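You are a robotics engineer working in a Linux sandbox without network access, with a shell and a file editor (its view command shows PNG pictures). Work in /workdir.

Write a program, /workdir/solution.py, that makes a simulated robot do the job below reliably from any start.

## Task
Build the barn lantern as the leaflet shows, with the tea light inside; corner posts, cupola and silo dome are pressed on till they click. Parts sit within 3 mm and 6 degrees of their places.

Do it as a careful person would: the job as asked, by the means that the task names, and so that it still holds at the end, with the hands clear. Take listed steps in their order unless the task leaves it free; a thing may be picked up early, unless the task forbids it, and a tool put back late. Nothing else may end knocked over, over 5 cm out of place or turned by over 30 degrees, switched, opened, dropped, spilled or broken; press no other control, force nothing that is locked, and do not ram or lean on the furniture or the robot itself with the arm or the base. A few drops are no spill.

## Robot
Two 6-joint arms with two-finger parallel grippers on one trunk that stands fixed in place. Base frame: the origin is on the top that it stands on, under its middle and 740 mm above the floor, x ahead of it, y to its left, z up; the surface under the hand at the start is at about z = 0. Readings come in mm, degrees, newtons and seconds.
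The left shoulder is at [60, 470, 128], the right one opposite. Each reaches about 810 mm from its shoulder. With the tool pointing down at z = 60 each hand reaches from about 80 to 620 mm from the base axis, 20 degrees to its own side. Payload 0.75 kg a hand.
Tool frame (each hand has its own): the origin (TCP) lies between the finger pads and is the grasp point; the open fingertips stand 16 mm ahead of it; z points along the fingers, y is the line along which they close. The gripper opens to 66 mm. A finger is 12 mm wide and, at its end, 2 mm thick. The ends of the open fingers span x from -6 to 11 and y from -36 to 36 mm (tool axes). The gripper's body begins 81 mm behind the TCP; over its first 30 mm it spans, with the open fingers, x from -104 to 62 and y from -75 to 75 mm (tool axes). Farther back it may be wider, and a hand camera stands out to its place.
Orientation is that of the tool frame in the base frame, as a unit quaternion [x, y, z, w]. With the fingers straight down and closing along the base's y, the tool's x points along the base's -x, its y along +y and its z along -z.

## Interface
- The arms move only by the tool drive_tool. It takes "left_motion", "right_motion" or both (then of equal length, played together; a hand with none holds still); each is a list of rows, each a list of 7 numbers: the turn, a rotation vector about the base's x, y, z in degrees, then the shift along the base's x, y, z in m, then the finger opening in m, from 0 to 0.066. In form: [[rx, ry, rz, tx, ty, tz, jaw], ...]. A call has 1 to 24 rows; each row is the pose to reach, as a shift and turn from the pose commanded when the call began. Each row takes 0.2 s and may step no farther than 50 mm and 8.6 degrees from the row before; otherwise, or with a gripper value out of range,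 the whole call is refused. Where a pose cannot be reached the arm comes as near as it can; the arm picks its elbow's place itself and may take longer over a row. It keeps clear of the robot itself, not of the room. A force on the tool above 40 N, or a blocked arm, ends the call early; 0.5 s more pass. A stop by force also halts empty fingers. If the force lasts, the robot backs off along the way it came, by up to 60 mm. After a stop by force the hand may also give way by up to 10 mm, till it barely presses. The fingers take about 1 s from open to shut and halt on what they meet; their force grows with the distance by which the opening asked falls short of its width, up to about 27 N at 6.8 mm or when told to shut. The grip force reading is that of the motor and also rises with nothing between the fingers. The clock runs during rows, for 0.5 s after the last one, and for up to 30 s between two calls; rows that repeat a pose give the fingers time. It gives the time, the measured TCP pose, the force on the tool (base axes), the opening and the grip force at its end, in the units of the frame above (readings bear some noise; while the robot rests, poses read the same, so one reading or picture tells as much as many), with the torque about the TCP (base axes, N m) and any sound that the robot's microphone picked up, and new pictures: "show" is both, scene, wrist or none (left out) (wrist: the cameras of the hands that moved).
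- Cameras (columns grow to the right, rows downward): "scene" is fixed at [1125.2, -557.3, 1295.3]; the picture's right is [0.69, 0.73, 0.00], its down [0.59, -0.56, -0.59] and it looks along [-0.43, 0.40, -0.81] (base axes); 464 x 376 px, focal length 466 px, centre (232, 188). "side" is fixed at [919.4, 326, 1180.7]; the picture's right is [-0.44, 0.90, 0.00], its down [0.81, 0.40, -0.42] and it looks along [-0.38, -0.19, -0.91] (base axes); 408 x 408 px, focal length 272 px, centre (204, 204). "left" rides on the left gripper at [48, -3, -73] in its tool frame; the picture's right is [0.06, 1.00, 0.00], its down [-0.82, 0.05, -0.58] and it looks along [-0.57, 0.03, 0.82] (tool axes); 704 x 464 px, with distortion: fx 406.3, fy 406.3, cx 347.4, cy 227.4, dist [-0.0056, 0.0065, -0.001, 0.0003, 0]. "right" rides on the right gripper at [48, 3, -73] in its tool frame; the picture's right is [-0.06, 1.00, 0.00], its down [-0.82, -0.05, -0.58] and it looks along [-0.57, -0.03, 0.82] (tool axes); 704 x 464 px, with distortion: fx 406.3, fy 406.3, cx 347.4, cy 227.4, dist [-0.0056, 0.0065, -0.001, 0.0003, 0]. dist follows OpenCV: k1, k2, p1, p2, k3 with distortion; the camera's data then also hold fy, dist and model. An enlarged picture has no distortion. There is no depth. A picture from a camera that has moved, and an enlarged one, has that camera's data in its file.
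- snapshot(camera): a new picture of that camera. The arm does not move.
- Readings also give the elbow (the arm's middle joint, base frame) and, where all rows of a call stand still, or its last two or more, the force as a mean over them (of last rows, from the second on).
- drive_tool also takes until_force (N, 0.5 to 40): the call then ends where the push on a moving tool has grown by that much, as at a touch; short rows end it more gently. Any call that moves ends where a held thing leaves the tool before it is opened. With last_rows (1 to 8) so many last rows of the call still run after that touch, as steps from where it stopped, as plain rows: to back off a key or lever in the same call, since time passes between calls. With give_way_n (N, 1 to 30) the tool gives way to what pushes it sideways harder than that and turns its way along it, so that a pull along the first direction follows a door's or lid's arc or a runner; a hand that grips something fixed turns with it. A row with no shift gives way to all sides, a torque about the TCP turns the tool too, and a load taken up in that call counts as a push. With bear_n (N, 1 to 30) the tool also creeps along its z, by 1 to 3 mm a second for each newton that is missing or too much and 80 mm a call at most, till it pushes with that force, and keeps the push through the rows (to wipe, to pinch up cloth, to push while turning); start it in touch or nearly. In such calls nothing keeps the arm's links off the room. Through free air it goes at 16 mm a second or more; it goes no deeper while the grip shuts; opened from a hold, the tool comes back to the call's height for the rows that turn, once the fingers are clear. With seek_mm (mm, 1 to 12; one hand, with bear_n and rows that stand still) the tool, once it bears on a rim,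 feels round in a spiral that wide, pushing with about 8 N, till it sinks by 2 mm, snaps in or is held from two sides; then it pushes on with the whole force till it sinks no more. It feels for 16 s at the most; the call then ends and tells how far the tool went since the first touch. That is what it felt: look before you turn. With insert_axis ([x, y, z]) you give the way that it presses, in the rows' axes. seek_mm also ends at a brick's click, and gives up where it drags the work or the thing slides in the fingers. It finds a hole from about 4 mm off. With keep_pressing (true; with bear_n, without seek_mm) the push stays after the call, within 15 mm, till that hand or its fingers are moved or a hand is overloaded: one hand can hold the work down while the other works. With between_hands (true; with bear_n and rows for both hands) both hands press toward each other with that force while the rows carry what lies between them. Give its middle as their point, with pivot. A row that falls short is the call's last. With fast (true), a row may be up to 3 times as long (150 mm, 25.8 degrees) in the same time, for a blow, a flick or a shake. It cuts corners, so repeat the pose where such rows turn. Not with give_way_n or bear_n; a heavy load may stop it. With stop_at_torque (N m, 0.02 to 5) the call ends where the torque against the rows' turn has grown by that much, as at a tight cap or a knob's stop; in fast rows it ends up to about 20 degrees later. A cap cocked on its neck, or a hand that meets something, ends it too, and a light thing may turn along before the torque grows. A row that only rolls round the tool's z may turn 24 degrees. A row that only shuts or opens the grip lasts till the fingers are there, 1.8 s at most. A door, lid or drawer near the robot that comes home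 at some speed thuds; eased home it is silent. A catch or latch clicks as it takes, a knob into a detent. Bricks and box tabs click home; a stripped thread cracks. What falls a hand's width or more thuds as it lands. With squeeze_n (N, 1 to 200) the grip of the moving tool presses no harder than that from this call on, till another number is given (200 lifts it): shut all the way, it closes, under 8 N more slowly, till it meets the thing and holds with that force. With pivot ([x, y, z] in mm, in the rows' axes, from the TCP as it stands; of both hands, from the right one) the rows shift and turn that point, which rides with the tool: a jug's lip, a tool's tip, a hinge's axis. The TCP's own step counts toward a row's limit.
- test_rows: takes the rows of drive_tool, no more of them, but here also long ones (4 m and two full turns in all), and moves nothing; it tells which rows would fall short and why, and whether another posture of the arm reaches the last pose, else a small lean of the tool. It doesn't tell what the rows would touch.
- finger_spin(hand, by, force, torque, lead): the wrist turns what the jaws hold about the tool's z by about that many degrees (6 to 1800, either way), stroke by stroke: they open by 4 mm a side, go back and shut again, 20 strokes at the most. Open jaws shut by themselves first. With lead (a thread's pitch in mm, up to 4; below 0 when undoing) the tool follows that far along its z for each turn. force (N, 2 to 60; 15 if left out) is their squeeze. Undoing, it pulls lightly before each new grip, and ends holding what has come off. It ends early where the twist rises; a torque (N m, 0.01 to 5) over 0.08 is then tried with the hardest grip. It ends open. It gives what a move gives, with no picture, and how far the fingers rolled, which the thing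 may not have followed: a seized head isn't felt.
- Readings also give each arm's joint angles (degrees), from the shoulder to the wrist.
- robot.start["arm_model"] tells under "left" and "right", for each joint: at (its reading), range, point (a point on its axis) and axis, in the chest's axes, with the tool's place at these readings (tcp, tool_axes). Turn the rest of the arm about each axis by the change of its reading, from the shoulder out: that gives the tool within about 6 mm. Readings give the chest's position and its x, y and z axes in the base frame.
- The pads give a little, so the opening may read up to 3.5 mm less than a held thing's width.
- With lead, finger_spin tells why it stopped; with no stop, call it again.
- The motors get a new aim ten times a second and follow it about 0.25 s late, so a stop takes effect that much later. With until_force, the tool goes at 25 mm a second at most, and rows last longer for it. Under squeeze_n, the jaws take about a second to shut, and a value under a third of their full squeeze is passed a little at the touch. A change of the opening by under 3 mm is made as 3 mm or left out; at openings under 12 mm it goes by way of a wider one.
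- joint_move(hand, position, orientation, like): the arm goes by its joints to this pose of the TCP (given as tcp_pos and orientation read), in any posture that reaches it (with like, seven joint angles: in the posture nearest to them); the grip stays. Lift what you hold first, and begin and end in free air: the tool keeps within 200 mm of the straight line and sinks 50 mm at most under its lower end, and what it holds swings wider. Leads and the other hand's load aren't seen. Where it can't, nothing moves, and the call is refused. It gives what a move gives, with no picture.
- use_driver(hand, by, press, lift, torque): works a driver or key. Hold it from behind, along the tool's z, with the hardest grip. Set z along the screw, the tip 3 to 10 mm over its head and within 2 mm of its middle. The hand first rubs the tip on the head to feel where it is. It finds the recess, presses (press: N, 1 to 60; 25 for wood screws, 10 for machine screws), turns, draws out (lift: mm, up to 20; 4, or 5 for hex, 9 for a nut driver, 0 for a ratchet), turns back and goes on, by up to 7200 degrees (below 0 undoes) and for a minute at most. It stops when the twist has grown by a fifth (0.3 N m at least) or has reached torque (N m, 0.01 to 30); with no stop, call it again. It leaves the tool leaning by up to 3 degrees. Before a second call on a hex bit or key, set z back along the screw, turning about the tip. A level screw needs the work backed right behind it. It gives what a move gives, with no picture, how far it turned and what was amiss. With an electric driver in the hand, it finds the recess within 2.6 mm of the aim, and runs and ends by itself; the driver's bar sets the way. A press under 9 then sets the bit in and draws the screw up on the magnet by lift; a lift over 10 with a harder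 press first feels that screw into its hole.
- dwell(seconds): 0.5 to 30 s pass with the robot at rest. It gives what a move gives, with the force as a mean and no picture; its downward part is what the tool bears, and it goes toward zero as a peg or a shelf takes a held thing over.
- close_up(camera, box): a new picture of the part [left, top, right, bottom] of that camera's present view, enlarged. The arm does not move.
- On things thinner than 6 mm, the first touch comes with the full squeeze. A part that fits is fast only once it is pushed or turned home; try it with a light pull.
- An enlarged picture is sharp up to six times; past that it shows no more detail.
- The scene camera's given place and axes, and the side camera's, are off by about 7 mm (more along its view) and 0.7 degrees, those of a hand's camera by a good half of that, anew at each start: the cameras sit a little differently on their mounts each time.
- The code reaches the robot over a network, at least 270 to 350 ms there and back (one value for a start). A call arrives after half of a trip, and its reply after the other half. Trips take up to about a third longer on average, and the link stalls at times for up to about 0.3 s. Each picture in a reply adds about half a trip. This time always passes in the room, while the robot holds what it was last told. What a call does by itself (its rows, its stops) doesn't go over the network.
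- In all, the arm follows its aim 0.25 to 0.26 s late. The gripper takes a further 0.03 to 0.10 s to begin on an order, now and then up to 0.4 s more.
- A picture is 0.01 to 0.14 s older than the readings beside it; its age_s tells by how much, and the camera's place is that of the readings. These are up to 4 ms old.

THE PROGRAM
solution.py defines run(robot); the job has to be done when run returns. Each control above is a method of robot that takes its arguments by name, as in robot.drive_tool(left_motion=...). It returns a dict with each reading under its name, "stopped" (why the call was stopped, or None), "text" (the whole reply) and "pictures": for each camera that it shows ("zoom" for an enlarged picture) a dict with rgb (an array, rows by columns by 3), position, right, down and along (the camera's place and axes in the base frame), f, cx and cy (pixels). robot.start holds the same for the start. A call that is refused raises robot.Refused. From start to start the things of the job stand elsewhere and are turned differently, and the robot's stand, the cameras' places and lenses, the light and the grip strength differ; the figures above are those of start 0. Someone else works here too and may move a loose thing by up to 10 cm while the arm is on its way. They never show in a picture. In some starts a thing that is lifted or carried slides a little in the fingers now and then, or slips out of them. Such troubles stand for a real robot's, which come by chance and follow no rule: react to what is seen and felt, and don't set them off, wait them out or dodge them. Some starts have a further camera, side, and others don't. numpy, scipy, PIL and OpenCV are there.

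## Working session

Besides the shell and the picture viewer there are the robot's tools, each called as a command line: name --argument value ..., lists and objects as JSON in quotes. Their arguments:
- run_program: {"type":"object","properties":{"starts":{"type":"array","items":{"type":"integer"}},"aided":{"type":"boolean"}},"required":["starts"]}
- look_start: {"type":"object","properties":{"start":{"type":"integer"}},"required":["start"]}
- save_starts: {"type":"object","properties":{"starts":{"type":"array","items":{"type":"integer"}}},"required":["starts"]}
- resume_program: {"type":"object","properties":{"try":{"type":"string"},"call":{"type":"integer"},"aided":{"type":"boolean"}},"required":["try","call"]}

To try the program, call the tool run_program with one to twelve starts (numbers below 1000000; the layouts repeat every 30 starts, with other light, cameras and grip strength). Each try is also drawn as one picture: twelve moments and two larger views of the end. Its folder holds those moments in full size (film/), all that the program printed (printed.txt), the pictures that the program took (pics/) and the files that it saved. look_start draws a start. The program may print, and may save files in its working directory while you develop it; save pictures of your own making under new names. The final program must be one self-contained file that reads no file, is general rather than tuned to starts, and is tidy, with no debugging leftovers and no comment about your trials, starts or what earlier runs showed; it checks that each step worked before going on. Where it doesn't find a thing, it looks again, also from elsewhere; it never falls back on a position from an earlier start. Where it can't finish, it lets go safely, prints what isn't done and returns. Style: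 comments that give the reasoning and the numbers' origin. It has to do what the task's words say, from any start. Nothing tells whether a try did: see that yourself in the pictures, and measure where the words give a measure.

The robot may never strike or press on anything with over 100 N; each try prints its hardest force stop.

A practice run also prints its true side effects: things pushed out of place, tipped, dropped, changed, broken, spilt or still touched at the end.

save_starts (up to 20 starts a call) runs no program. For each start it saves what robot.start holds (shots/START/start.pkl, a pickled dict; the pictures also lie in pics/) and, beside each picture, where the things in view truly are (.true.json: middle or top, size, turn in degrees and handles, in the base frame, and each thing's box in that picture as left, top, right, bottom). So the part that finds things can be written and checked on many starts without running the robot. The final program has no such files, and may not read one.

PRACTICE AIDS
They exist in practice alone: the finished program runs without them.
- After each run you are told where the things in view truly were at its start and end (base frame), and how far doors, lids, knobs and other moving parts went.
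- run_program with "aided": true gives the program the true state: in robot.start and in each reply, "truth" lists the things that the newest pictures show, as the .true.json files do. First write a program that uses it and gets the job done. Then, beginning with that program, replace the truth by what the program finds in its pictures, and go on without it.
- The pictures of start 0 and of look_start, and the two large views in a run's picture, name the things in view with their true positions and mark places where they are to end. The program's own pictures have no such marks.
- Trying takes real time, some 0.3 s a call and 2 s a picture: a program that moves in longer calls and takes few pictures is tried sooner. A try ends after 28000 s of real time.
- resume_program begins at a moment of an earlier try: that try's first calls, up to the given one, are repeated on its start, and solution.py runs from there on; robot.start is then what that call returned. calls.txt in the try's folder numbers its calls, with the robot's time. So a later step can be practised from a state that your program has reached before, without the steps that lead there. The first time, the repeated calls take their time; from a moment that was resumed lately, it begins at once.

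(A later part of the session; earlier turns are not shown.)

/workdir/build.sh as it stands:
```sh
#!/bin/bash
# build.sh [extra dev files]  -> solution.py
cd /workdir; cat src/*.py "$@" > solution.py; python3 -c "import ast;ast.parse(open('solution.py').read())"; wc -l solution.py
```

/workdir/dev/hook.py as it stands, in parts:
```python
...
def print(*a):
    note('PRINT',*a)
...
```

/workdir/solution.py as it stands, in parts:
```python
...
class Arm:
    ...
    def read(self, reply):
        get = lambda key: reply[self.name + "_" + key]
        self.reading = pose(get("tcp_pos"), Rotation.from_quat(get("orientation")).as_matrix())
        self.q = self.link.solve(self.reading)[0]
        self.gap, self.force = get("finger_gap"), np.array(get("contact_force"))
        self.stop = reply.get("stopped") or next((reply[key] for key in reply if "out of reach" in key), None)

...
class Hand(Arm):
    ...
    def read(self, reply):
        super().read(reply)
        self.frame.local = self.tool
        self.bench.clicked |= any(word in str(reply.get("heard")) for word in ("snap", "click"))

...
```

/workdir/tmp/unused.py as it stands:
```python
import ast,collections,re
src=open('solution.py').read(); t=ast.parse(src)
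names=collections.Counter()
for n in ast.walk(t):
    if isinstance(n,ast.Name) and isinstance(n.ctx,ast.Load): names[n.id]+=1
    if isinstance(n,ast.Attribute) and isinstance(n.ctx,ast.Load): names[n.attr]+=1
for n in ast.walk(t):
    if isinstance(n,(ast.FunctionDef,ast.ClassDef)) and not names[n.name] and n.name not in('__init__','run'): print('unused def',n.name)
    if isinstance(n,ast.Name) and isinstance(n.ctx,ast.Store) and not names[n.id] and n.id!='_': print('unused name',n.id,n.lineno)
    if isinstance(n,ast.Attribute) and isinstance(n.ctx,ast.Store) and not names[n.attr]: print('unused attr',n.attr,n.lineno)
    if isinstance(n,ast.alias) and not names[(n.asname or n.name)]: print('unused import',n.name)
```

View /workdir/tmp/ov_new.jpg

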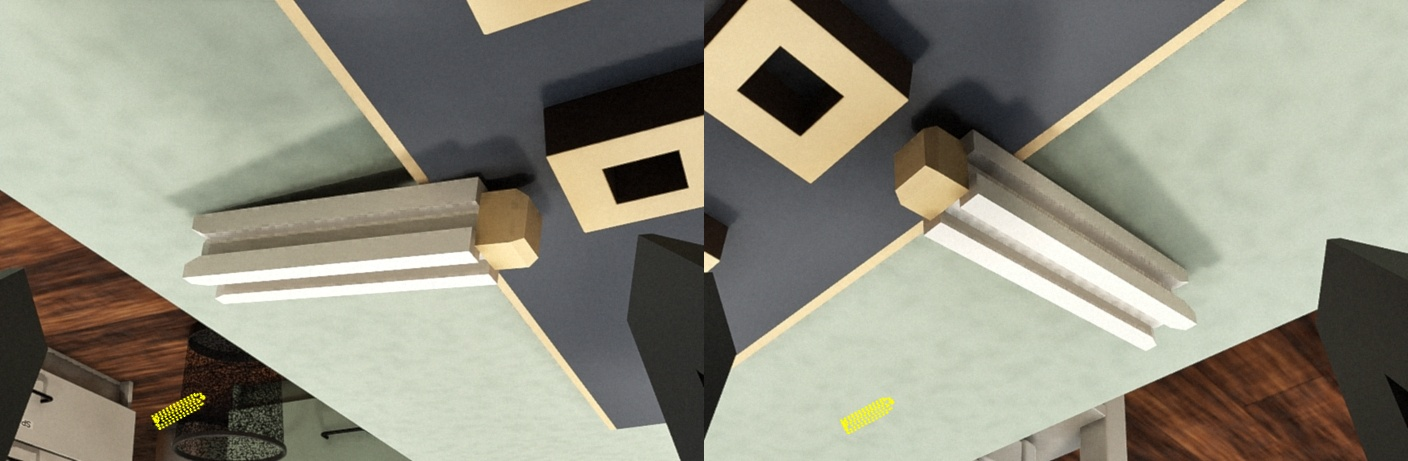

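```bash
cd /workdir && sed -i "s/if side in('zoom','scene'): return/if p['position'][2]>800: return/" tmp/q2.py && timeout 550 python3 tmp/q2.py "[(722,730,None,(130,130))]" 1
```

```text
722 730 5 old 0.85 [ 623. -254.    8.] tilt 93 3s
   close False [ 623.4 -253.8    8. ] axis [ 1.   -0.04 -0.06]
722 730 5 new 0.93 [ 624. -254.   13.] tilt 99 5s
   close True [ 623.7 -254.    12.8] axis [ 0.99 -0.04 -0.16]
```

View /workdir/tmp/ov_new.jpg

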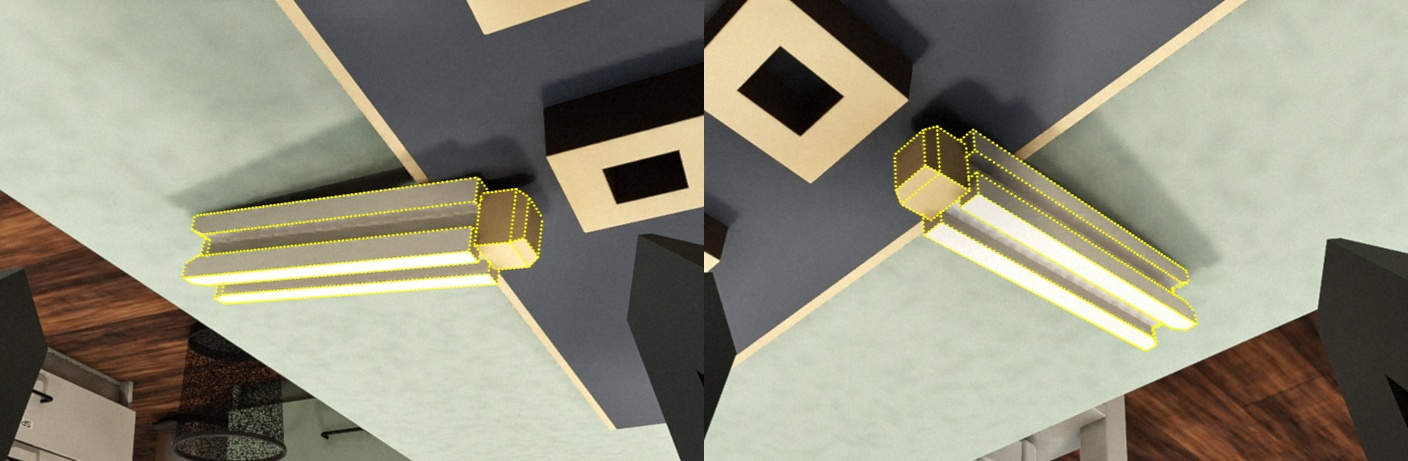

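```bash
cd /workdir && ./build.sh && awk 'length>120' solution.py; python3 tmp/unused.py; grep -c -E "truth|open\(|pickle" solution.py; diff tmp/src039/solution.py solution.py; mkdir -p tmp/src047 && cp -r solution.py src tmp/src047/; md5sum solution.py
```

```text
2328 solution.py
0
1359a1360,1362
>         # Higher furniture may stand beside the table, so from 170 mm outside the trays on, the hand keeps high.
>         outside = np.max([side * (eyes - tray.middle)[:, 1] - 130 for side, tray in self.bench.trays.items()], axis=0)
>         cost = cost + 20 * ((outside > 170) & (eyes[:, 2] < 230))
1490a1494
>         # A post's long lines fit a standing twin at any height, so places are told apart as seen from above.
1492,1493c1496,1499
<         anew = lambda match: all(np.linalg.norm(apply(match.pose, kind.shape.middle) - at) > 8 for at in taken)
<         leaning = [(turn("y", 18), places)] * (kind.ways == Kind.ROUND)  # with one side on a tray's edge
---
>         anew = lambda match: all(np.hypot(*(apply(match.pose, kind.shape.middle) - at)[:2]) > 8 for at in taken)
>         # With one side on a tray's edge, a round part stands askew, and a lying post slopes either way.
>         slopes = (80, 99) if part.name == "post" else (18,) * (kind.ways == Kind.ROUND)
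>         leaning = [(turn("y", slope), places) for slope in slopes]
e36a424c19dd15abdfad3a73c8a3bca5  solution.py
```

run_program --starts '[189,190,191,195,200,201]' --aided false

```text
start 189: the program ran to its end; ended at 2196 s after 1215 calls; force stops 0; side effects: none; picture: runs/047_start189/film.png
truly, at the start (base frame, mm): barn yard base middle [460.0, -55.0, 7.0], turned 172.0 degrees; led tea light middle [542.0, -240.0, 27.0], turned -147.0 degrees; barn side wall middle [468.0, -228.0, 40.0], turned 84.0 degrees; barn side wall middle [551.0, 177.0, 40.0], turned 80.0 degrees; barn door wall middle [414.0, -350.0, 60.0], turned 84.0 degrees; barn rear wall middle [533.0, 309.0, 60.0], turned 80.0 degrees; barn roof middle [321.0, -367.0, 38.0], turned 88.0 degrees; fish weather vane middle [353.0, 318.0, 15.0], turned 164.0 degrees; barn silo middle [417.0, 388.0, 58.0], turned 80.0 degrees; picket fence middle [476.0, 186.0, 28.0], turned 80.0 degrees; barn corner post middle [520.0, -394.0, 45.0], turned 84.0 degrees; barn corner post middle [648.0, 323.0, 45.0], turned 80.0 degrees; barn corner post middle [526.0, -339.0, 45.0], turned 84.0 degrees; barn corner post middle [638.0, 269.0, 45.0], turned 80.0 degrees; barn cupola middle [390.0, 173.0, 22.0], turned 35.0 degrees; silo dome middle [665.0, 135.0, 17.0], turned 150.0 degrees
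truly, at the end (base frame, mm): barn yard base middle [359.0, 14.0, 7.0], turned 86.0 degrees; led tea light middle [356.0, -14.0, 24.0], turned 28.0 degrees; barn side wall middle [354.0, -55.0, 47.0], turned 176.0 degrees; barn side wall middle [360.0, 28.0, 47.0], turned 176.0 degrees; barn door wall middle [402.0, -18.0, 67.0], turned -94.0 degrees; barn rear wall middle [311.0, -11.0, 67.0], turned -94.0 degrees; barn roof middle [357.0, -14.0, 107.0], turned -94.0 degrees; fish weather vane middle [357.0, -14.0, 173.0], turned 86.0 degrees; barn silo middle [341.0, 77.0, 55.0], turned 123.0 degrees; picket fence middle [411.0, 72.0, 25.0], turned 86.0 degrees; barn corner post middle [308.0, -52.0, 42.0], turned 86.0 degrees; barn corner post middle [406.0, 25.0, 42.0], turned -4.0 degrees; barn corner post middle [399.0, -59.0, 42.0], turned 86.0 degrees; barn corner post middle [314.0, 32.0, 42.0], turned -5.0 degrees; barn cupola middle [357.0, -14.0, 152.0], turned 122.0 degrees; silo dome middle [341.0, 77.0, 109.0], turned 171.0 degrees

start 190: the program ran to its end; ended at 2387 s after 1355 calls; force stops 1, the hardest at 40 N; side effects: none; picture: runs/047_start190/film.png
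truly, at the start (base frame, mm): barn yard base middle [568.0, 6.0, 7.0], turned -25.0 degrees; led tea light middle [438.0, -318.0, 27.0], turned -41.0 degrees; barn side wall middle [543.0, -175.0, 40.0], turned 83.0 degrees; barn side wall middle [584.0, 212.0, 40.0], turned 81.0 degrees; barn door wall middle [488.0, -297.0, 60.0], turned 83.0 degrees; barn rear wall middle [565.0, 344.0, 60.0], turned 81.0 degrees; barn roof middle [428.0, -182.0, 43.0], turned 83.0 degrees; fish weather vane middle [310.0, 309.0, 15.0], turned -35.0 degrees; barn silo middle [510.0, 395.0, 58.0], turned 107.0 degrees; picket fence middle [510.0, 220.0, 28.0], turned 81.0 degrees; barn corner post middle [594.0, -342.0, 45.0], turned 83.0 degrees; barn corner post middle [679.0, 359.0, 45.0], turned 81.0 degrees; barn corner post middle [600.0, -288.0, 45.0], turned 83.0 degrees; barn corner post middle [670.0, 305.0, 45.0], turned 81.0 degrees; barn cupola middle [369.0, 333.0, 14.0], turned -56.0 degrees; silo dome middle [672.0, 171.0, 20.0], turned -40.0 degrees
truly, at the end (base frame, mm): barn yard base middle [429.0, 46.0, 7.0], turned 65.0 degrees; led tea light middle [417.0, 21.0, 24.0], turned 45.0 degrees; barn side wall middle [399.0, -17.0, 47.0], turned -25.0 degrees; barn side wall middle [435.0, 59.0, 47.0], turned 155.0 degrees; barn door wall middle [459.0, 2.0, 67.0], turned 65.0 degrees; barn rear wall middle [375.0, 40.0, 67.0], turned -115.0 degrees; barn roof middle [418.0, 20.0, 107.0], turned 65.0 degrees; barn silo middle [435.0, 112.0, 55.0], turned 113.0 degrees; picket fence middle [498.0, 82.0, 25.0], turned 66.0 degrees; barn corner post middle [358.0, 2.0, 42.0], turned -25.0 degrees; barn corner post middle [476.0, 40.0, 42.0], turned -25.0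 degrees; barn corner post middle [441.0, -37.0, 42.0], turned 65.0 degrees; barn cupola middle [418.0, 20.0, 152.0], turned 133.0 degrees; silo dome middle [435.0, 112.0, 109.0], turned -35.0 degrees; hand towel middle [306.0, -649.0, -75.0], its own corners [[430.0, -662.0, -186.0], [189.0, -611.0, -179.0], [193.0, -636.0, -186.0], [427.0, -679.0, -179.0]], 8% lying open; barn lantern parts board middle [500.0, -236.0, 10.0], turned 83.0 degrees
Setback: something near the tea light has been moved.

start 191: the program ran to its end; ended at 2434 s after 1399 calls; force stops 0; side effects: none; picture: runs/047_start191/film.png
truly, at the start (base frame, mm): barn yard base middle [477.0, 26.0, 7.0], turned -22.0 degrees; led tea light middle [574.0, -134.0, 27.0], turned 23.0 degrees; barn side wall middle [516.0, -184.0, 40.0], turned 80.0 degrees; barn side wall middle [557.0, 207.0, 40.0], turned 84.0 degrees; barn door wall middle [455.0, -303.0, 60.0], turned 80.0 degrees; barn rear wall middle [532.0, 337.0, 60.0], turned 84.0 degrees; barn roof middle [401.0, -185.0, 43.0], turned 80.0 degrees; fish weather vane middle [415.0, 178.0, 23.0], turned 11.0 degrees; barn silo middle [433.0, 340.0, 58.0], turned -112.0 degrees; picket fence middle [482.0, 210.0, 28.0], turned 84.0 degrees; barn corner post middle [558.0, -354.0, 45.0], turned 80.0 degrees; barn corner post middle [645.0, 358.0, 45.0], turned 84.0 degrees; barn corner post middle [567.0, -299.0, 45.0], turned 80.0 degrees; barn corner post middle [639.0, 303.0, 45.0], turned 84.0 degrees; barn cupola middle [354.0, 265.0, 14.0], turned -162.0 degrees; silo dome middle [657.0, 193.0, 20.0], turned 14.0 degrees
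truly, at the end (base frame, mm): barn yard base middle [397.0, 19.0, 7.0], turned 82.0 degrees; led tea light middle [393.0, -8.0, 24.0], turned 55.0 degrees; barn side wall middle [387.0, -50.0, 47.0], turned -8.0 degrees; barn side wall middle [398.0, 33.0, 47.0], turned -8.0 degrees; barn door wall middle [438.0, -16.0, 67.0], turned -98.0 degrees; barn rear wall middle [346.0, -2.0, 67.0], turned 82.0 degrees; barn roof middle [393.0, -9.0, 107.0], turned -98.0 degrees; fish weather vane middle [393.0, -8.0, 173.0], turned 81.0 degrees; barn silo middle [384.0, 84.0, 55.0], turned -131.0 degrees; picket fence middle [453.0, 74.0, 25.0], turned 82.0 degrees; barn corner post middle [341.0, -44.0, 42.0], turned 172.0 degrees; barn corner post middle [353.0, 39.0, 42.0], turned 81.0 degrees; barn corner post middle [432.0, -57.0, 42.0], turned 172.0 degrees; barn corner post middle [444.0, 26.0, 42.0], turned 81.0 degrees; barn cupola middle [393.0, -9.0, 152.0], turned 100.0 degrees; silo dome middle [384.0, 84.0, 109.0], turned -62.0 degrees
Setback: the tea light has slipped out of the right hand.

start 195: the program ran to its end; ended at 2048 s after 1144 calls; force stops 0; side effects: none; picture: runs/047_start195/film.png
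truly, at the start (base frame, mm): barn yard base middle [557.0, 171.0, 7.0], turned -176.0 degrees; led tea light middle [630.0, -62.0, 27.0], turned 73.0 degrees; barn side wall middle [536.0, -71.0, 40.0], turned 111.0 degrees; barn side wall middle [506.0, 361.0, 40.0], turned 96.0 degrees; barn door wall middle [544.0, -203.0, 60.0], turned 111.0 degrees; barn rear wall middle [453.0, 483.0, 60.0], turned 96.0 degrees; barn roof middle [424.0, -89.0, 38.0], turned 114.0 degrees; fish weather vane middle [277.0, 436.0, 15.0], turned 174.0 degrees; barn silo middle [369.0, 493.0, 58.0], turned 63.0 degrees; picket fence middle [432.0, 348.0, 28.0], turned 96.0 degrees; barn corner post middle [658.0, -196.0, 45.0], turned 111.0 degrees; barn corner post middle [559.0, 527.0, 45.0], turned 96.0 degrees; barn corner post middle [639.0, -144.0, 45.0], turned 111.0 degrees; barn corner post middle [565.0, 473.0, 45.0], turned 96.0 degrees; barn cupola middle [340.0, 324.0, 22.0], turned 9.0 degrees; silo dome middle [606.0, 367.0, 20.0], turned 71.0 degrees
truly, at the end (base frame, mm): barn yard base middle [415.0, 103.0, 7.0], turned 47.0 degrees; led tea light middle [397.0, 83.0, 24.0], turned 124.0 degrees; barn side wall middle [368.0, 52.0, 47.0], turned 137.0 degrees; barn side wall middle [425.0, 113.0, 47.0], turned -43.0 degrees; barn door wall middle [430.0, 51.0, 67.0], turned 47.0 degrees; barn rear wall middle [362.0, 114.0, 67.0], turned 47.0 degrees; barn roof middle [397.0, 82.0, 107.0], turned 47.0 degrees; fish weather vane middle [397.0, 82.0, 173.0], turned 48.0 degrees; barn silo middle [442.0, 163.0, 55.0], turned 9.0 degrees; picket fence middle [492.0, 116.0, 25.0], turned 48.0 degrees; barn corner post middle [334.0, 83.0, 42.0], turned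 137.0 degrees; barn corner post middle [459.0, 82.0, 42.0], turned -43.0 degrees; barn corner post middle [402.0, 20.0, 42.0], turned 137.0 degrees; barn corner post middle [391.0, 145.0, 42.0], turned 47.0 degrees; barn cupola middle [397.0, 82.0, 152.0], turned 30.0 degrees; silo dome middle [442.0, 163.0, 109.0], turned 150.0 degrees

start 200: the program ran to its end; ended at 2385 s after 1349 calls; force stops 0; side effects: none; picture: runs/047_start200/film.png
truly, at the start (base frame, mm): barn yard base middle [508.0, -34.0, 7.0], turned 80.0 degrees; led tea light middle [584.0, -317.0, 27.0], turned 12.0 degrees; barn side wall middle [503.0, -245.0, 40.0], turned 77.0 degrees; barn side wall middle [551.0, 148.0, 40.0], turned 81.0 degrees; barn door wall middle [435.0, -360.0, 60.0], turned 77.0 degrees; barn rear wall middle [531.0, 280.0, 60.0], turned 81.0 degrees; barn roof middle [357.0, -320.0, 43.0], turned 159.0 degrees; fish weather vane middle [348.0, 265.0, 15.0], turned -138.0 degrees; barn silo middle [475.0, 316.0, 58.0], turned 73.0 degrees; picket fence middle [476.0, 154.0, 28.0], turned 81.0 degrees; barn corner post middle [534.0, -417.0, 45.0], turned 77.0 degrees; barn corner post middle [645.0, 295.0, 45.0], turned 81.0 degrees; barn corner post middle [547.0, -364.0, 45.0], turned 77.0 degrees; barn corner post middle [636.0, 241.0, 45.0], turned 81.0 degrees; barn cupola middle [316.0, 141.0, 14.0], turned 169.0 degrees; silo dome middle [657.0, 57.0, 16.0], turned 46.0 degrees
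truly, at the end (base frame, mm): barn yard base middle [388.0, -2.0, 7.0], turned 80.0 degrees; led tea light middle [383.0, -30.0, 24.0], turned 53.0 degrees; barn side wall middle [376.0, -71.0, 47.0], turned 170.0 degrees; barn side wall middle [390.0, 11.0, 47.0], turned 170.0 degrees; barn door wall middle [428.0, -38.0, 67.0], turned 80.0 degrees; barn rear wall middle [338.0, -22.0, 67.0], turned 80.0 degrees; barn roof middle [383.0, -30.0, 107.0], turned -100.0 degrees; fish weather vane middle [383.0, -30.0, 173.0], turned 80.0 degrees; barn silo middle [376.0, 62.0, 55.0], turned 176.0 degrees; picket fence middle [446.0, 51.0, 25.0], turned 80.0 degrees; barn corner post middle [421.0, -79.0, 42.0], turned 80.0 degrees; barn corner post middle [345.0, 19.0, 42.0], turned 80.0 degrees; barn corner post middle [330.0, -63.0, 42.0], turned -10.0 degrees; barn corner post middle [435.0, 4.0, 42.0], turned 80.0 degrees; barn cupola middle [383.0, -30.0, 152.0], turned -86.0 degrees; silo dome middle [376.0, 62.0, 109.0], turned -92.0 degrees
Setback: no hand can take the cupola to its seat.
Setback: no hand can take the cupola to its seat.
Setback: no hand can take the cupola to its seat.
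Setback: no hand can take the cupola to its seat.
Setback: no hand can take the cupola to its seat.

start 201: the program ran to its end; ended at 2309 s after 1283 calls; force stops 0; side effects: none; picture: runs/047_start201/film.png
truly, at the start (base frame, mm): barn yard base middle [474.0, 69.0, 7.0], turned -91.0 degrees; led tea light middle [521.0, -301.0, 27.0], turned 108.0 degrees; barn side wall middle [508.0, -143.0, 40.0], turned 86.0 degrees; barn side wall middle [576.0, 272.0, 40.0], turned 90.0 degrees; barn door wall middle [460.0, -267.0, 60.0], turned 86.0 degrees; barn rear wall middle [536.0, 399.0, 60.0], turned 90.0 degrees; barn roof middle [389.0, -187.0, 43.0], turned -92.0 degrees; fish weather vane middle [375.0, 402.0, 15.0], turned -34.0 degrees; barn silo middle [487.0, 459.0, 58.0], turned 130.0 degrees; picket fence middle [501.0, 267.0, 28.0], turned 90.0 degrees; barn corner post middle [567.0, -307.0, 45.0], turned 86.0 degrees; barn corner post middle [646.0, 432.0, 45.0], turned 90.0 degrees; barn corner post middle [571.0, -252.0, 45.0], turned 86.0 degrees; barn corner post middle [646.0, 377.0, 45.0], turned 90.0 degrees; barn cupola middle [349.0, 326.0, 14.0], turned -154.0 degrees; silo dome middle [672.0, 244.0, 20.0], turned 142.0 degrees
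truly, at the end (base frame, mm): barn yard base middle [396.0, 39.0, 7.0], turned 90.0 degrees; led tea light middle [396.0, 11.0, 24.0], turned -174.0 degrees; barn side wall middle [396.0, -30.0, 47.0], turned 0.0 degrees; barn side wall middle [396.0, 53.0, 47.0], turned -180.0 degrees; barn door wall middle [442.0, 11.0, 67.0], turned -90.0 degrees; barn rear wall middle [350.0, 11.0, 67.0], turned -90.0 degrees; barn roof middle [396.0, 11.0, 107.0], turned 90.0 degrees; fish weather vane middle [395.0, 12.0, 173.0], turned 90.0 degrees; barn silo middle [373.0, 101.0, 55.0], turned -165.0 degrees; picket fence middle [444.0, 101.0, 25.0], turned 90.0 degrees; barn corner post middle [442.0, -31.0, 42.0], turned -90.0 degrees; barn corner post middle [350.0, 53.0, 42.0], turned 1.0 degrees; barn corner post middle [350.0, -31.0, 42.0], turned 90.0 degrees; barn corner post middle [442.0, 53.0, 42.0], turned 0.0 degrees; barn cupola middle [396.0, 11.0, 152.0], turned 87.0 degrees; silo dome middle [373.0, 101.0, 109.0], turned 46.0 degrees
```

```bash
cd /workdir; python3 - <<'E'
import cv2,numpy as np,glob,os
fs=sorted(glob.glob('runs/047_start190/pics/*.png'),key=lambda f:int(os.path.basename(f).split('_')[0]))[-8:]
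ims=[cv2.resize(cv2.imread(f),(500,330),interpolation=cv2.INTER_AREA) for f in fs]
e=cv2.imread(sorted(glob.glob('runs/047_start190/film/*.png'))[-1]); ims.append(cv2.resize(e,(500,330)))
cv2.imwrite('tmp/e190.jpg',np.vstack([np.hstack(ims[i:i+3]) for i in (0,3,6)]))
E
```

```text
(no output)
```

View /workdir/tmp/e190.jpg

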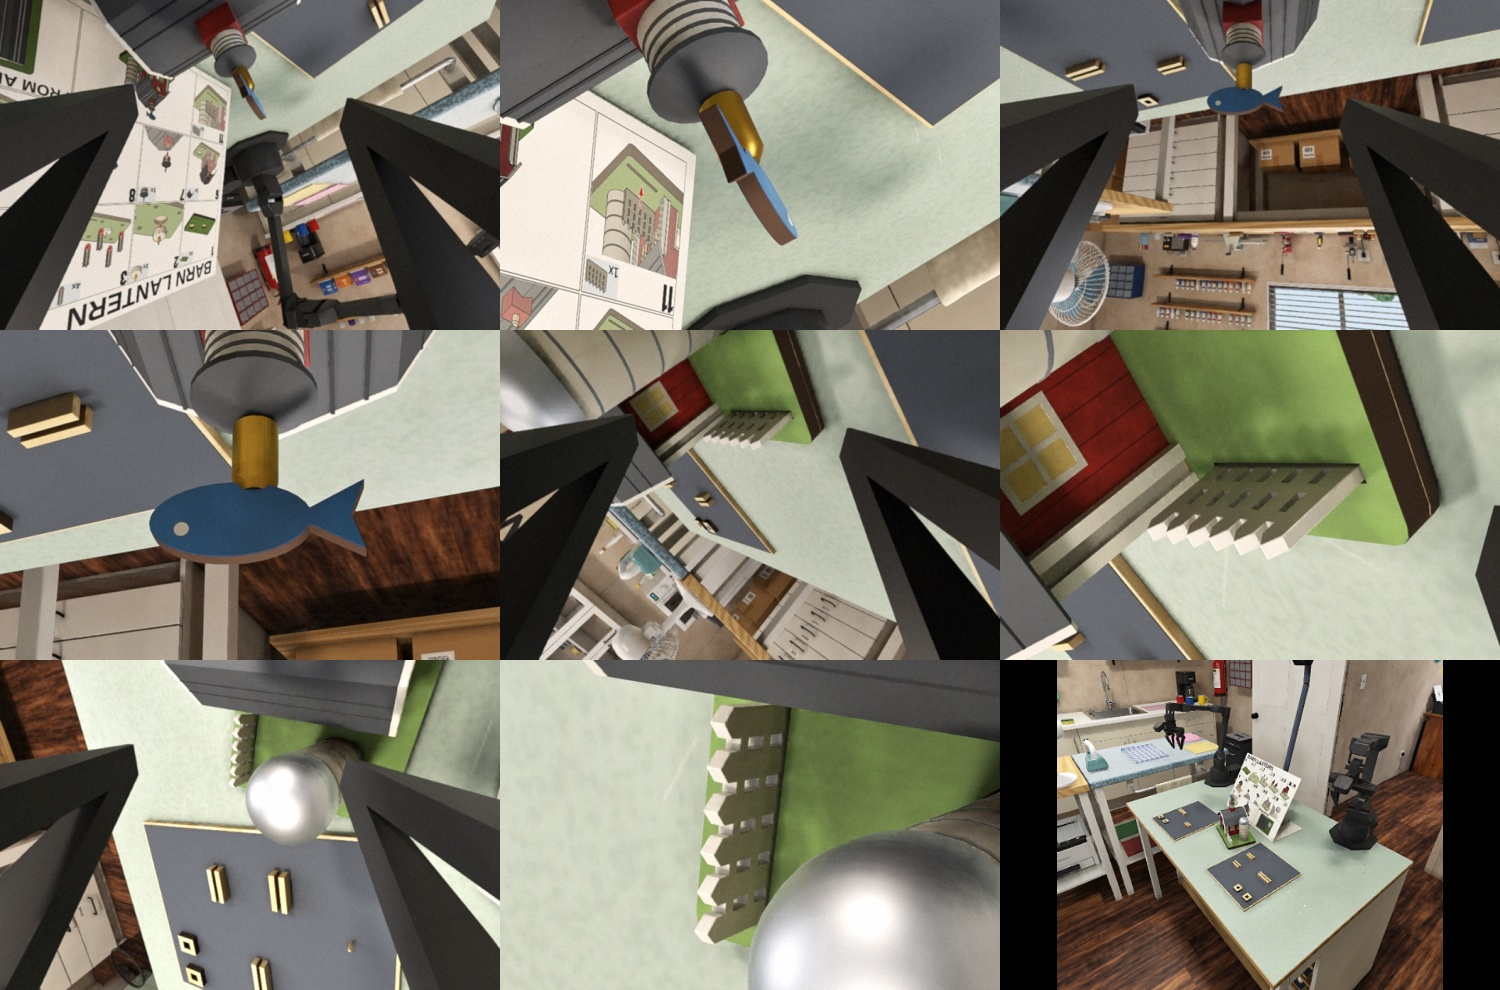

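run_program --starts '[192,193,205,206,208,218]' --aided false

```text
start 192: the program ran to its end; ended at 2171 s after 1181 calls; force stops 0; side effects: none; picture: runs/048_start192/film.png
truly, at the start (base frame, mm): barn yard base middle [484.0, 27.0, 7.0], turned 97.0 degrees; led tea light middle [635.0, -207.0, 27.0], turned 67.0 degrees; barn side wall middle [535.0, -165.0, 40.0], turned 92.0 degrees; barn side wall middle [504.0, 224.0, 40.0], turned 92.0 degrees; barn door wall middle [500.0, -294.0, 60.0], turned 92.0 degrees; barn rear wall middle [459.0, 350.0, 60.0], turned 92.0 degrees; barn roof middle [423.0, -189.0, 43.0], turned 92.0 degrees; fish weather vane middle [247.0, 293.0, 15.0], turned -37.0 degrees; barn silo middle [527.0, 376.0, 58.0], turned 92.0 degrees; picket fence middle [429.0, 216.0, 28.0], turned 92.0 degrees; barn corner post middle [611.0, -323.0, 45.0], turned 92.0 degrees; barn corner post middle [568.0, 386.0, 45.0], turned 92.0 degrees; barn corner post middle [609.0, -268.0, 45.0], turned 92.0 degrees; barn corner post middle [570.0, 331.0, 45.0], turned 92.0 degrees; barn cupola middle [332.0, 248.0, 22.0], turned -7.0 degrees; silo dome middle [621.0, 204.0, 18.0], turned -53.0 degrees
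truly, at the end (base frame, mm): barn yard base middle [397.0, 20.0, 7.0], turned 61.0 degrees; led tea light middle [384.0, -4.0, 24.0], turned 97.0 degrees; barn side wall middle [363.0, -41.0, 47.0], turned -29.0 degrees; barn side wall middle [404.0, 32.0, 47.0], turned 151.0 degrees; barn door wall middle [423.0, -27.0, 67.0], turned 61.0 degrees; barn rear wall middle [343.0, 17.0, 67.0], turned 61.0 degrees; barn roof middle [382.0, -4.0, 107.0], turned -119.0 degrees; fish weather vane middle [383.0, -3.0, 173.0], turned 61.0 degrees; barn silo middle [408.0, 84.0, 55.0], turned 139.0 degrees; picket fence middle [469.0, 51.0, 25.0], turned 61.0 degrees; barn corner post middle [323.0, -19.0, 42.0], turned 61.0 degrees; barn corner post middle [444.0, 10.0, 42.0], turned -119.0 degrees; barn corner post middle [403.0, -63.0, 42.0], turned -29.0 degrees; barn corner post middle [363.0, 55.0, 42.0], turned 61.0 degrees; barn cupola middle [382.0, -4.0, 152.0], turned 78.0 degrees; silo dome middle [408.0, 84.0, 109.0], turned -125.0 degrees
Setback: the base is not to be seen.

start 193: the program ran to its end; ended at 2464 s after 1379 calls; force stops 0; side effects: none; picture: runs/048_start193/film.png
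truly, at the start (base frame, mm): barn yard base middle [569.0, 92.0, 7.0], turned 174.0 degrees; led tea light middle [475.0, -77.0, 23.0], turned 6.0 degrees; barn side wall middle [576.0, -137.0, 40.0], turned 100.0 degrees; barn side wall middle [535.0, 272.0, 40.0], turned 95.0 degrees; barn door wall middle [560.0, -269.0, 60.0], turned 100.0 degrees; barn rear wall middle [484.0, 395.0, 60.0], turned 95.0 degrees; barn roof middle [469.0, -177.0, 43.0], turned 100.0 degrees; fish weather vane middle [287.0, 348.0, 15.0], turned 70.0 degrees; barn silo middle [387.0, 363.0, 58.0], turned -96.0 degrees; picket fence middle [460.0, 261.0, 28.0], turned 95.0 degrees; barn corner post middle [674.0, -282.0, 45.0], turned 100.0 degrees; barn corner post middle [591.0, 437.0, 45.0], turned 95.0 degrees; barn corner post middle [664.0, -228.0, 45.0], turned 100.0 degrees; barn corner post middle [596.0, 383.0, 45.0], turned 95.0 degrees; barn cupola middle [351.0, 225.0, 14.0], turned 98.0 degrees; silo dome middle [652.0, 330.0, 17.0], turned 120.0 degrees
truly, at the end (base frame, mm): barn yard base middle [392.0, 10.0, 7.0], turned 98.0 degrees; led tea light middle [396.0, -18.0, 24.0], turned 61.0 degrees; barn side wall middle [403.0, -59.0, 47.0], turned 8.0 degrees; barn side wall middle [391.0, 23.0, 47.0], turned 9.0 degrees; barn door wall middle [442.0, -12.0, 67.0], turned 98.0 degrees; barn rear wall middle [351.0, -25.0, 67.0], turned 98.0 degrees; barn roof middle [398.0, -18.0, 107.0], turned 98.0 degrees; fish weather vane middle [398.0, -18.0, 173.0], turned 98.0 degrees; barn silo middle [362.0, 68.0, 55.0], turned -159.0 degrees; picket fence middle [431.0, 78.0, 25.0], turned -82.0 degrees; barn corner post middle [357.0, -67.0, 42.0], turned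 -172.0 degrees; barn corner post middle [345.0, 17.0, 42.0], turned -82.0 degrees; barn corner post middle [448.0, -53.0, 42.0], turned -171.0 degrees; barn corner post middle [436.0, 30.0, 42.0], turned 98.0 degrees; barn cupola middle [398.0, -18.0, 152.0], turned 113.0 degrees; silo dome middle [362.0, 68.0, 109.0], turned -72.0 degrees

start 205: the program ran to its end; ended at 2764 s after 1362 calls; force stops 0; side effects: none; picture: runs/048_start205/film.png
truly, at the start (base frame, mm): barn yard base middle [492.0, 224.0, 7.0], turned -3.0 degrees; led tea light middle [632.0, -25.0, 27.0], turned -82.0 degrees; barn side wall middle [547.0, 1.0, 40.0], turned 106.0 degrees; barn side wall middle [460.0, 412.0, 40.0], turned 101.0 degrees; barn door wall middle [544.0, -132.0, 60.0], turned 106.0 degrees; barn rear wall middle [396.0, 529.0, 60.0], turned 101.0 degrees; barn roof middle [444.0, -49.0, 43.0], turned 106.0 degrees; fish weather vane middle [324.0, 310.0, 15.0], turned -126.0 degrees; barn silo middle [302.0, 507.0, 58.0], turned 139.0 degrees; picket fence middle [387.0, 393.0, 28.0], turned 101.0 degrees; barn corner post middle [659.0, -134.0, 45.0], turned 106.0 degrees; barn corner post middle [497.0, 583.0, 45.0], turned 101.0 degrees; barn corner post middle [643.0, -81.0, 45.0], turned 106.0 degrees; barn corner post middle [508.0, 529.0, 45.0], turned 101.0 degrees; barn cupola middle [251.0, 441.0, 14.0], turned 139.0 degrees; silo dome middle [575.0, 433.0, 18.0], turned 102.0 degrees
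truly, at the end (base frame, mm): barn yard base middle [408.0, 155.0, 7.0], turned 58.0 degrees; led tea light middle [392.0, 132.0, 24.0], turned 30.0 degrees; barn side wall middle [371.0, 95.0, 47.0], turned 148.0 degrees; barn side wall middle [416.0, 167.0, 47.0], turned 148.0 degrees; barn door wall middle [432.0, 107.0, 67.0], turned 58.0 degrees; barn rear wall middle [354.0, 156.0, 67.0], turned 58.0 degrees; barn roof middle [394.0, 130.0, 107.0], turned -122.0 degrees; fish weather vane middle [395.0, 131.0, 173.0], turned 59.0 degrees; barn silo middle [422.0, 219.0, 55.0], turned -113.0 degrees; picket fence middle [482.0, 182.0, 25.0], turned 58.0 degrees; barn corner post middle [454.0, 142.0, 42.0], turned -122.0 degrees; barn corner post middle [332.0, 120.0, 42.0], turned 148.0 degrees; barn corner post middle [410.0, 71.0, 42.0], turned -122.0 degrees; barn corner post middle [376.0, 191.0, 42.0], turned 58.0 degrees; barn cupola middle [394.0, 130.0, 152.0], turned 44.0 degrees; silo dome middle [422.0, 219.0, 109.0], turned -45.0 degrees
Setback: no hand can take the tea light to its seat.
Setback: no hand can take the tea light to its seat.
Setback: no hand can take the tea light to its seat.
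Setback: no hand can take the tea light to its seat.

start 206: the program ran to its end; ended at 2189 s after 1257 calls; force stops 0; side effects: none; picture: runs/048_start206/film.png
truly, at the start (base frame, mm): barn yard base middle [473.0, 74.0, 7.0], turned -88.0 degrees; led tea light middle [593.0, -90.0, 27.0], turned -71.0 degrees; barn side wall middle [526.0, -156.0, 40.0], turned 106.0 degrees; barn side wall middle [540.0, 278.0, 40.0], turned 89.0 degrees; barn door wall middle [521.0, -289.0, 60.0], turned 106.0 degrees; barn rear wall middle [502.0, 405.0, 60.0], turned 89.0 degrees; barn roof middle [422.0, -205.0, 43.0], turned 106.0 degrees; fish weather vane middle [364.0, 204.0, 15.0], turned -12.0 degrees; barn silo middle [377.0, 468.0, 58.0], turned -130.0 degrees; picket fence middle [465.0, 274.0, 28.0], turned 89.0 degrees; barn corner post middle [636.0, -291.0, 45.0], turned 106.0 degrees; barn corner post middle [612.0, 436.0, 45.0], turned 89.0 degrees; barn corner post middle [621.0, -238.0, 45.0], turned 106.0 degrees; barn corner post middle [611.0, 381.0, 45.0], turned 89.0 degrees; barn cupola middle [323.0, 329.0, 14.0], turned 89.0 degrees; silo dome middle [655.0, 327.0, 19.0], turned 42.0 degrees
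truly, at the end (base frame, mm): barn yard base middle [399.0, 17.0, 7.0], turned 93.0 degrees; led tea light middle [401.0, -11.0, 24.0], turned -9.0 degrees; barn side wall middle [403.0, -53.0, 47.0], turned 3.0 degrees; barn side wall middle [398.0, 30.0, 47.0], turned 4.0 degrees; barn door wall middle [447.0, -9.0, 67.0], turned -87.0 degrees; barn rear wall middle [355.0, -14.0, 67.0], turned 93.0 degrees; barn roof middle [400.0, -12.0, 107.0], turned -87.0 degrees; fish weather vane middle [401.0, -11.0, 173.0], turned 93.0 degrees; barn silo middle [374.0, 78.0, 55.0], turned -51.0 degrees; picket fence middle [443.0, 81.0, 25.0], turned -87.0 degrees; barn corner post middle [449.0, -50.0, 42.0], turned -177.0 degrees; barn corner post middle [444.0, 34.0, 42.0], turned 93.0 degrees; barn corner post middle [357.0, -56.0, 42.0], turned -177.0 degrees; barn corner post middle [352.0, 28.0, 42.0], turned 93.0 degrees; barn cupola middle [400.0, -12.0, 152.0], turned 132.0 degrees; silo dome middle [374.0, 78.0, 109.0], turned -6.0 degrees

start 208: the program ran to its end; ended at 2681 s after 1428 calls; force stops 0; side effects: none; picture: runs/048_start208/film.png
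truly, at the start (base frame, mm): barn yard base middle [558.0, 74.0, 7.0], turned 17.0 degrees; led tea light middle [672.0, -63.0, 23.0], turned -66.0 degrees; barn side wall middle [567.0, -150.0, 40.0], turned 102.0 degrees; barn side wall middle [487.0, 261.0, 40.0], turned 100.0 degrees; barn door wall middle [555.0, -283.0, 60.0], turned 102.0 degrees; barn rear wall middle [425.0, 379.0, 60.0], turned 100.0 degrees; barn roof middle [454.0, -239.0, 43.0], turned 32.0 degrees; fish weather vane middle [326.0, 141.0, 15.0], turned 3.0 degrees; barn silo middle [308.0, 367.0, 58.0], turned -117.0 degrees; picket fence middle [414.0, 243.0, 28.0], turned 100.0 degrees; barn corner post middle [669.0, -291.0, 45.0], turned 102.0 degrees; barn corner post middle [527.0, 431.0, 45.0], turned 100.0 degrees; barn corner post middle [658.0, -238.0, 45.0], turned 102.0 degrees; barn corner post middle [537.0, 377.0, 45.0], turned 100.0 degrees; barn cupola middle [269.0, 251.0, 11.0], turned -179.0 degrees; silo dome middle [572.0, 215.0, 20.0], turned -157.0 degrees
truly, at the end (base frame, mm): barn yard base middle [394.0, 0.0, 7.0], turned 88.0 degrees; led tea light middle [393.0, -27.0, 24.0], turned 46.0 degrees; barn side wall middle [391.0, -69.0, 47.0], turned -2.0 degrees; barn side wall middle [394.0, 14.0, 47.0], turned -2.0 degrees; barn door wall middle [438.0, -30.0, 67.0], turned 88.0 degrees; barn rear wall middle [347.0, -26.0, 67.0], turned 88.0 degrees; barn roof middle [392.0, -28.0, 107.0], turned 88.0 degrees; fish weather vane middle [392.0, -27.0, 173.0], turned 88.0 degrees; barn silo middle [374.0, 63.0, 55.0], turned -41.0 degrees; picket fence middle [445.0, 60.0, 25.0], turned -93.0 degrees; barn corner post middle [437.0, -72.0, 42.0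], turned 178.0 degrees; barn corner post middle [348.0, 16.0, 42.0], turned 178.0 degrees; barn corner post middle [345.0, -68.0, 42.0], turned -92.0 degrees; barn corner post middle [440.0, 12.0, 42.0], turned 178.0 degrees; barn cupola middle [392.0, -28.0, 152.0], turned 150.0 degrees; silo dome middle [374.0, 63.0, 109.0], turned -85.0 degrees
Setback: the base is no longer where it was.
Setback: no hand can take the tea light to its seat.
Setback: no hand can take the tea light to its seat.
Setback: no hand can take the tea light to its seat.
Setback: the right hand finds no free way.
Setback: no hand can take the tea light to its seat.
Setback: the right hand finds no free way.
Setback: the right hand finds no free way.

start 218: the program ran to its end; ended at 2352 s after 1290 calls; force stops 0; side effects: none; picture: runs/048_start218/film.png
truly, at the start (base frame, mm): barn yard base middle [436.0, 150.0, 7.0], turned -2.0 degrees; led tea light middle [571.0, -38.0, 27.0], turned -28.0 degrees; barn side wall middle [533.0, -65.0, 40.0], turned 93.0 degrees; barn side wall middle [472.0, 358.0, 40.0], turned 100.0 degrees; barn door wall middle [499.0, -194.0, 60.0], turned 93.0 degrees; barn rear wall middle [411.0, 476.0, 60.0], turned 100.0 degrees; barn roof middle [421.0, -91.0, 43.0], turned 93.0 degrees; fish weather vane middle [282.0, 331.0, 15.0], turned -16.0 degrees; barn silo middle [352.0, 486.0, 58.0], turned 48.0 degrees; picket fence middle [399.0, 340.0, 28.0], turned 100.0 degrees; barn corner post middle [611.0, -221.0, 45.0], turned 93.0 degrees; barn corner post middle [513.0, 527.0, 45.0], turned 100.0 degrees; barn corner post middle [608.0, -167.0, 45.0], turned 93.0 degrees; barn corner post middle [523.0,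 473.0, 45.0], turned 100.0 degrees; barn cupola middle [286.0, 286.0, 14.0], turned 152.0 degrees; silo dome middle [576.0, 299.0, 17.0], turned -25.0 degrees
truly, at the end (base frame, mm): barn yard base middle [376.0, 100.0, 7.0], turned 87.0 degrees; led tea light middle [375.0, 73.0, 24.0], turned -107.0 degrees; barn side wall middle [372.0, 31.0, 47.0], turned -3.0 degrees; barn side wall middle [376.0, 115.0, 47.0], turned 177.0 degrees; barn door wall middle [420.0, 70.0, 67.0], turned 87.0 degrees; barn rear wall middle [329.0, 75.0, 67.0], turned 87.0 degrees; barn roof middle [375.0, 72.0, 107.0], turned 87.0 degrees; fish weather vane middle [375.0, 73.0, 173.0], turned 88.0 degrees; barn silo middle [358.0, 163.0, 55.0], turned 100.0 degrees; picket fence middle [427.0, 160.0, 25.0], turned -93.0 degrees; barn corner post middle [326.0, 33.0, 42.0], turned 177.0 degrees; barn corner post middle [422.0, 112.0, 42.0], turned 87.0 degrees; barn corner post middle [418.0, 28.0, 42.0], turned 177.0 degrees; barn corner post middle [331.0, 117.0, 42.0], turned 87.0 degrees; barn cupola middle [375.0, 72.0, 152.0], turned 39.0 degrees; silo dome middle [358.0, 163.0, 109.0], turned -41.0 degrees
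Setback: no hand can take the tea light to its seat.
```

```bash
cd /workdir && md5sum solution.py tmp/src047/solution.py && wc -l solution.py && python3 -c "import ast;ast.parse(open('solution.py').read());print('parses')" && grep -nE "truth|open\(|pickle|imwrite|\.save\(|np\.load" solution.py | head
```

```text
e36a424c19dd15abdfad3a73c8a3bca5  solution.py
e36a424c19dd15abdfad3a73c8a3bca5  tmp/src047/solution.py
2328 solution.py
parses
```

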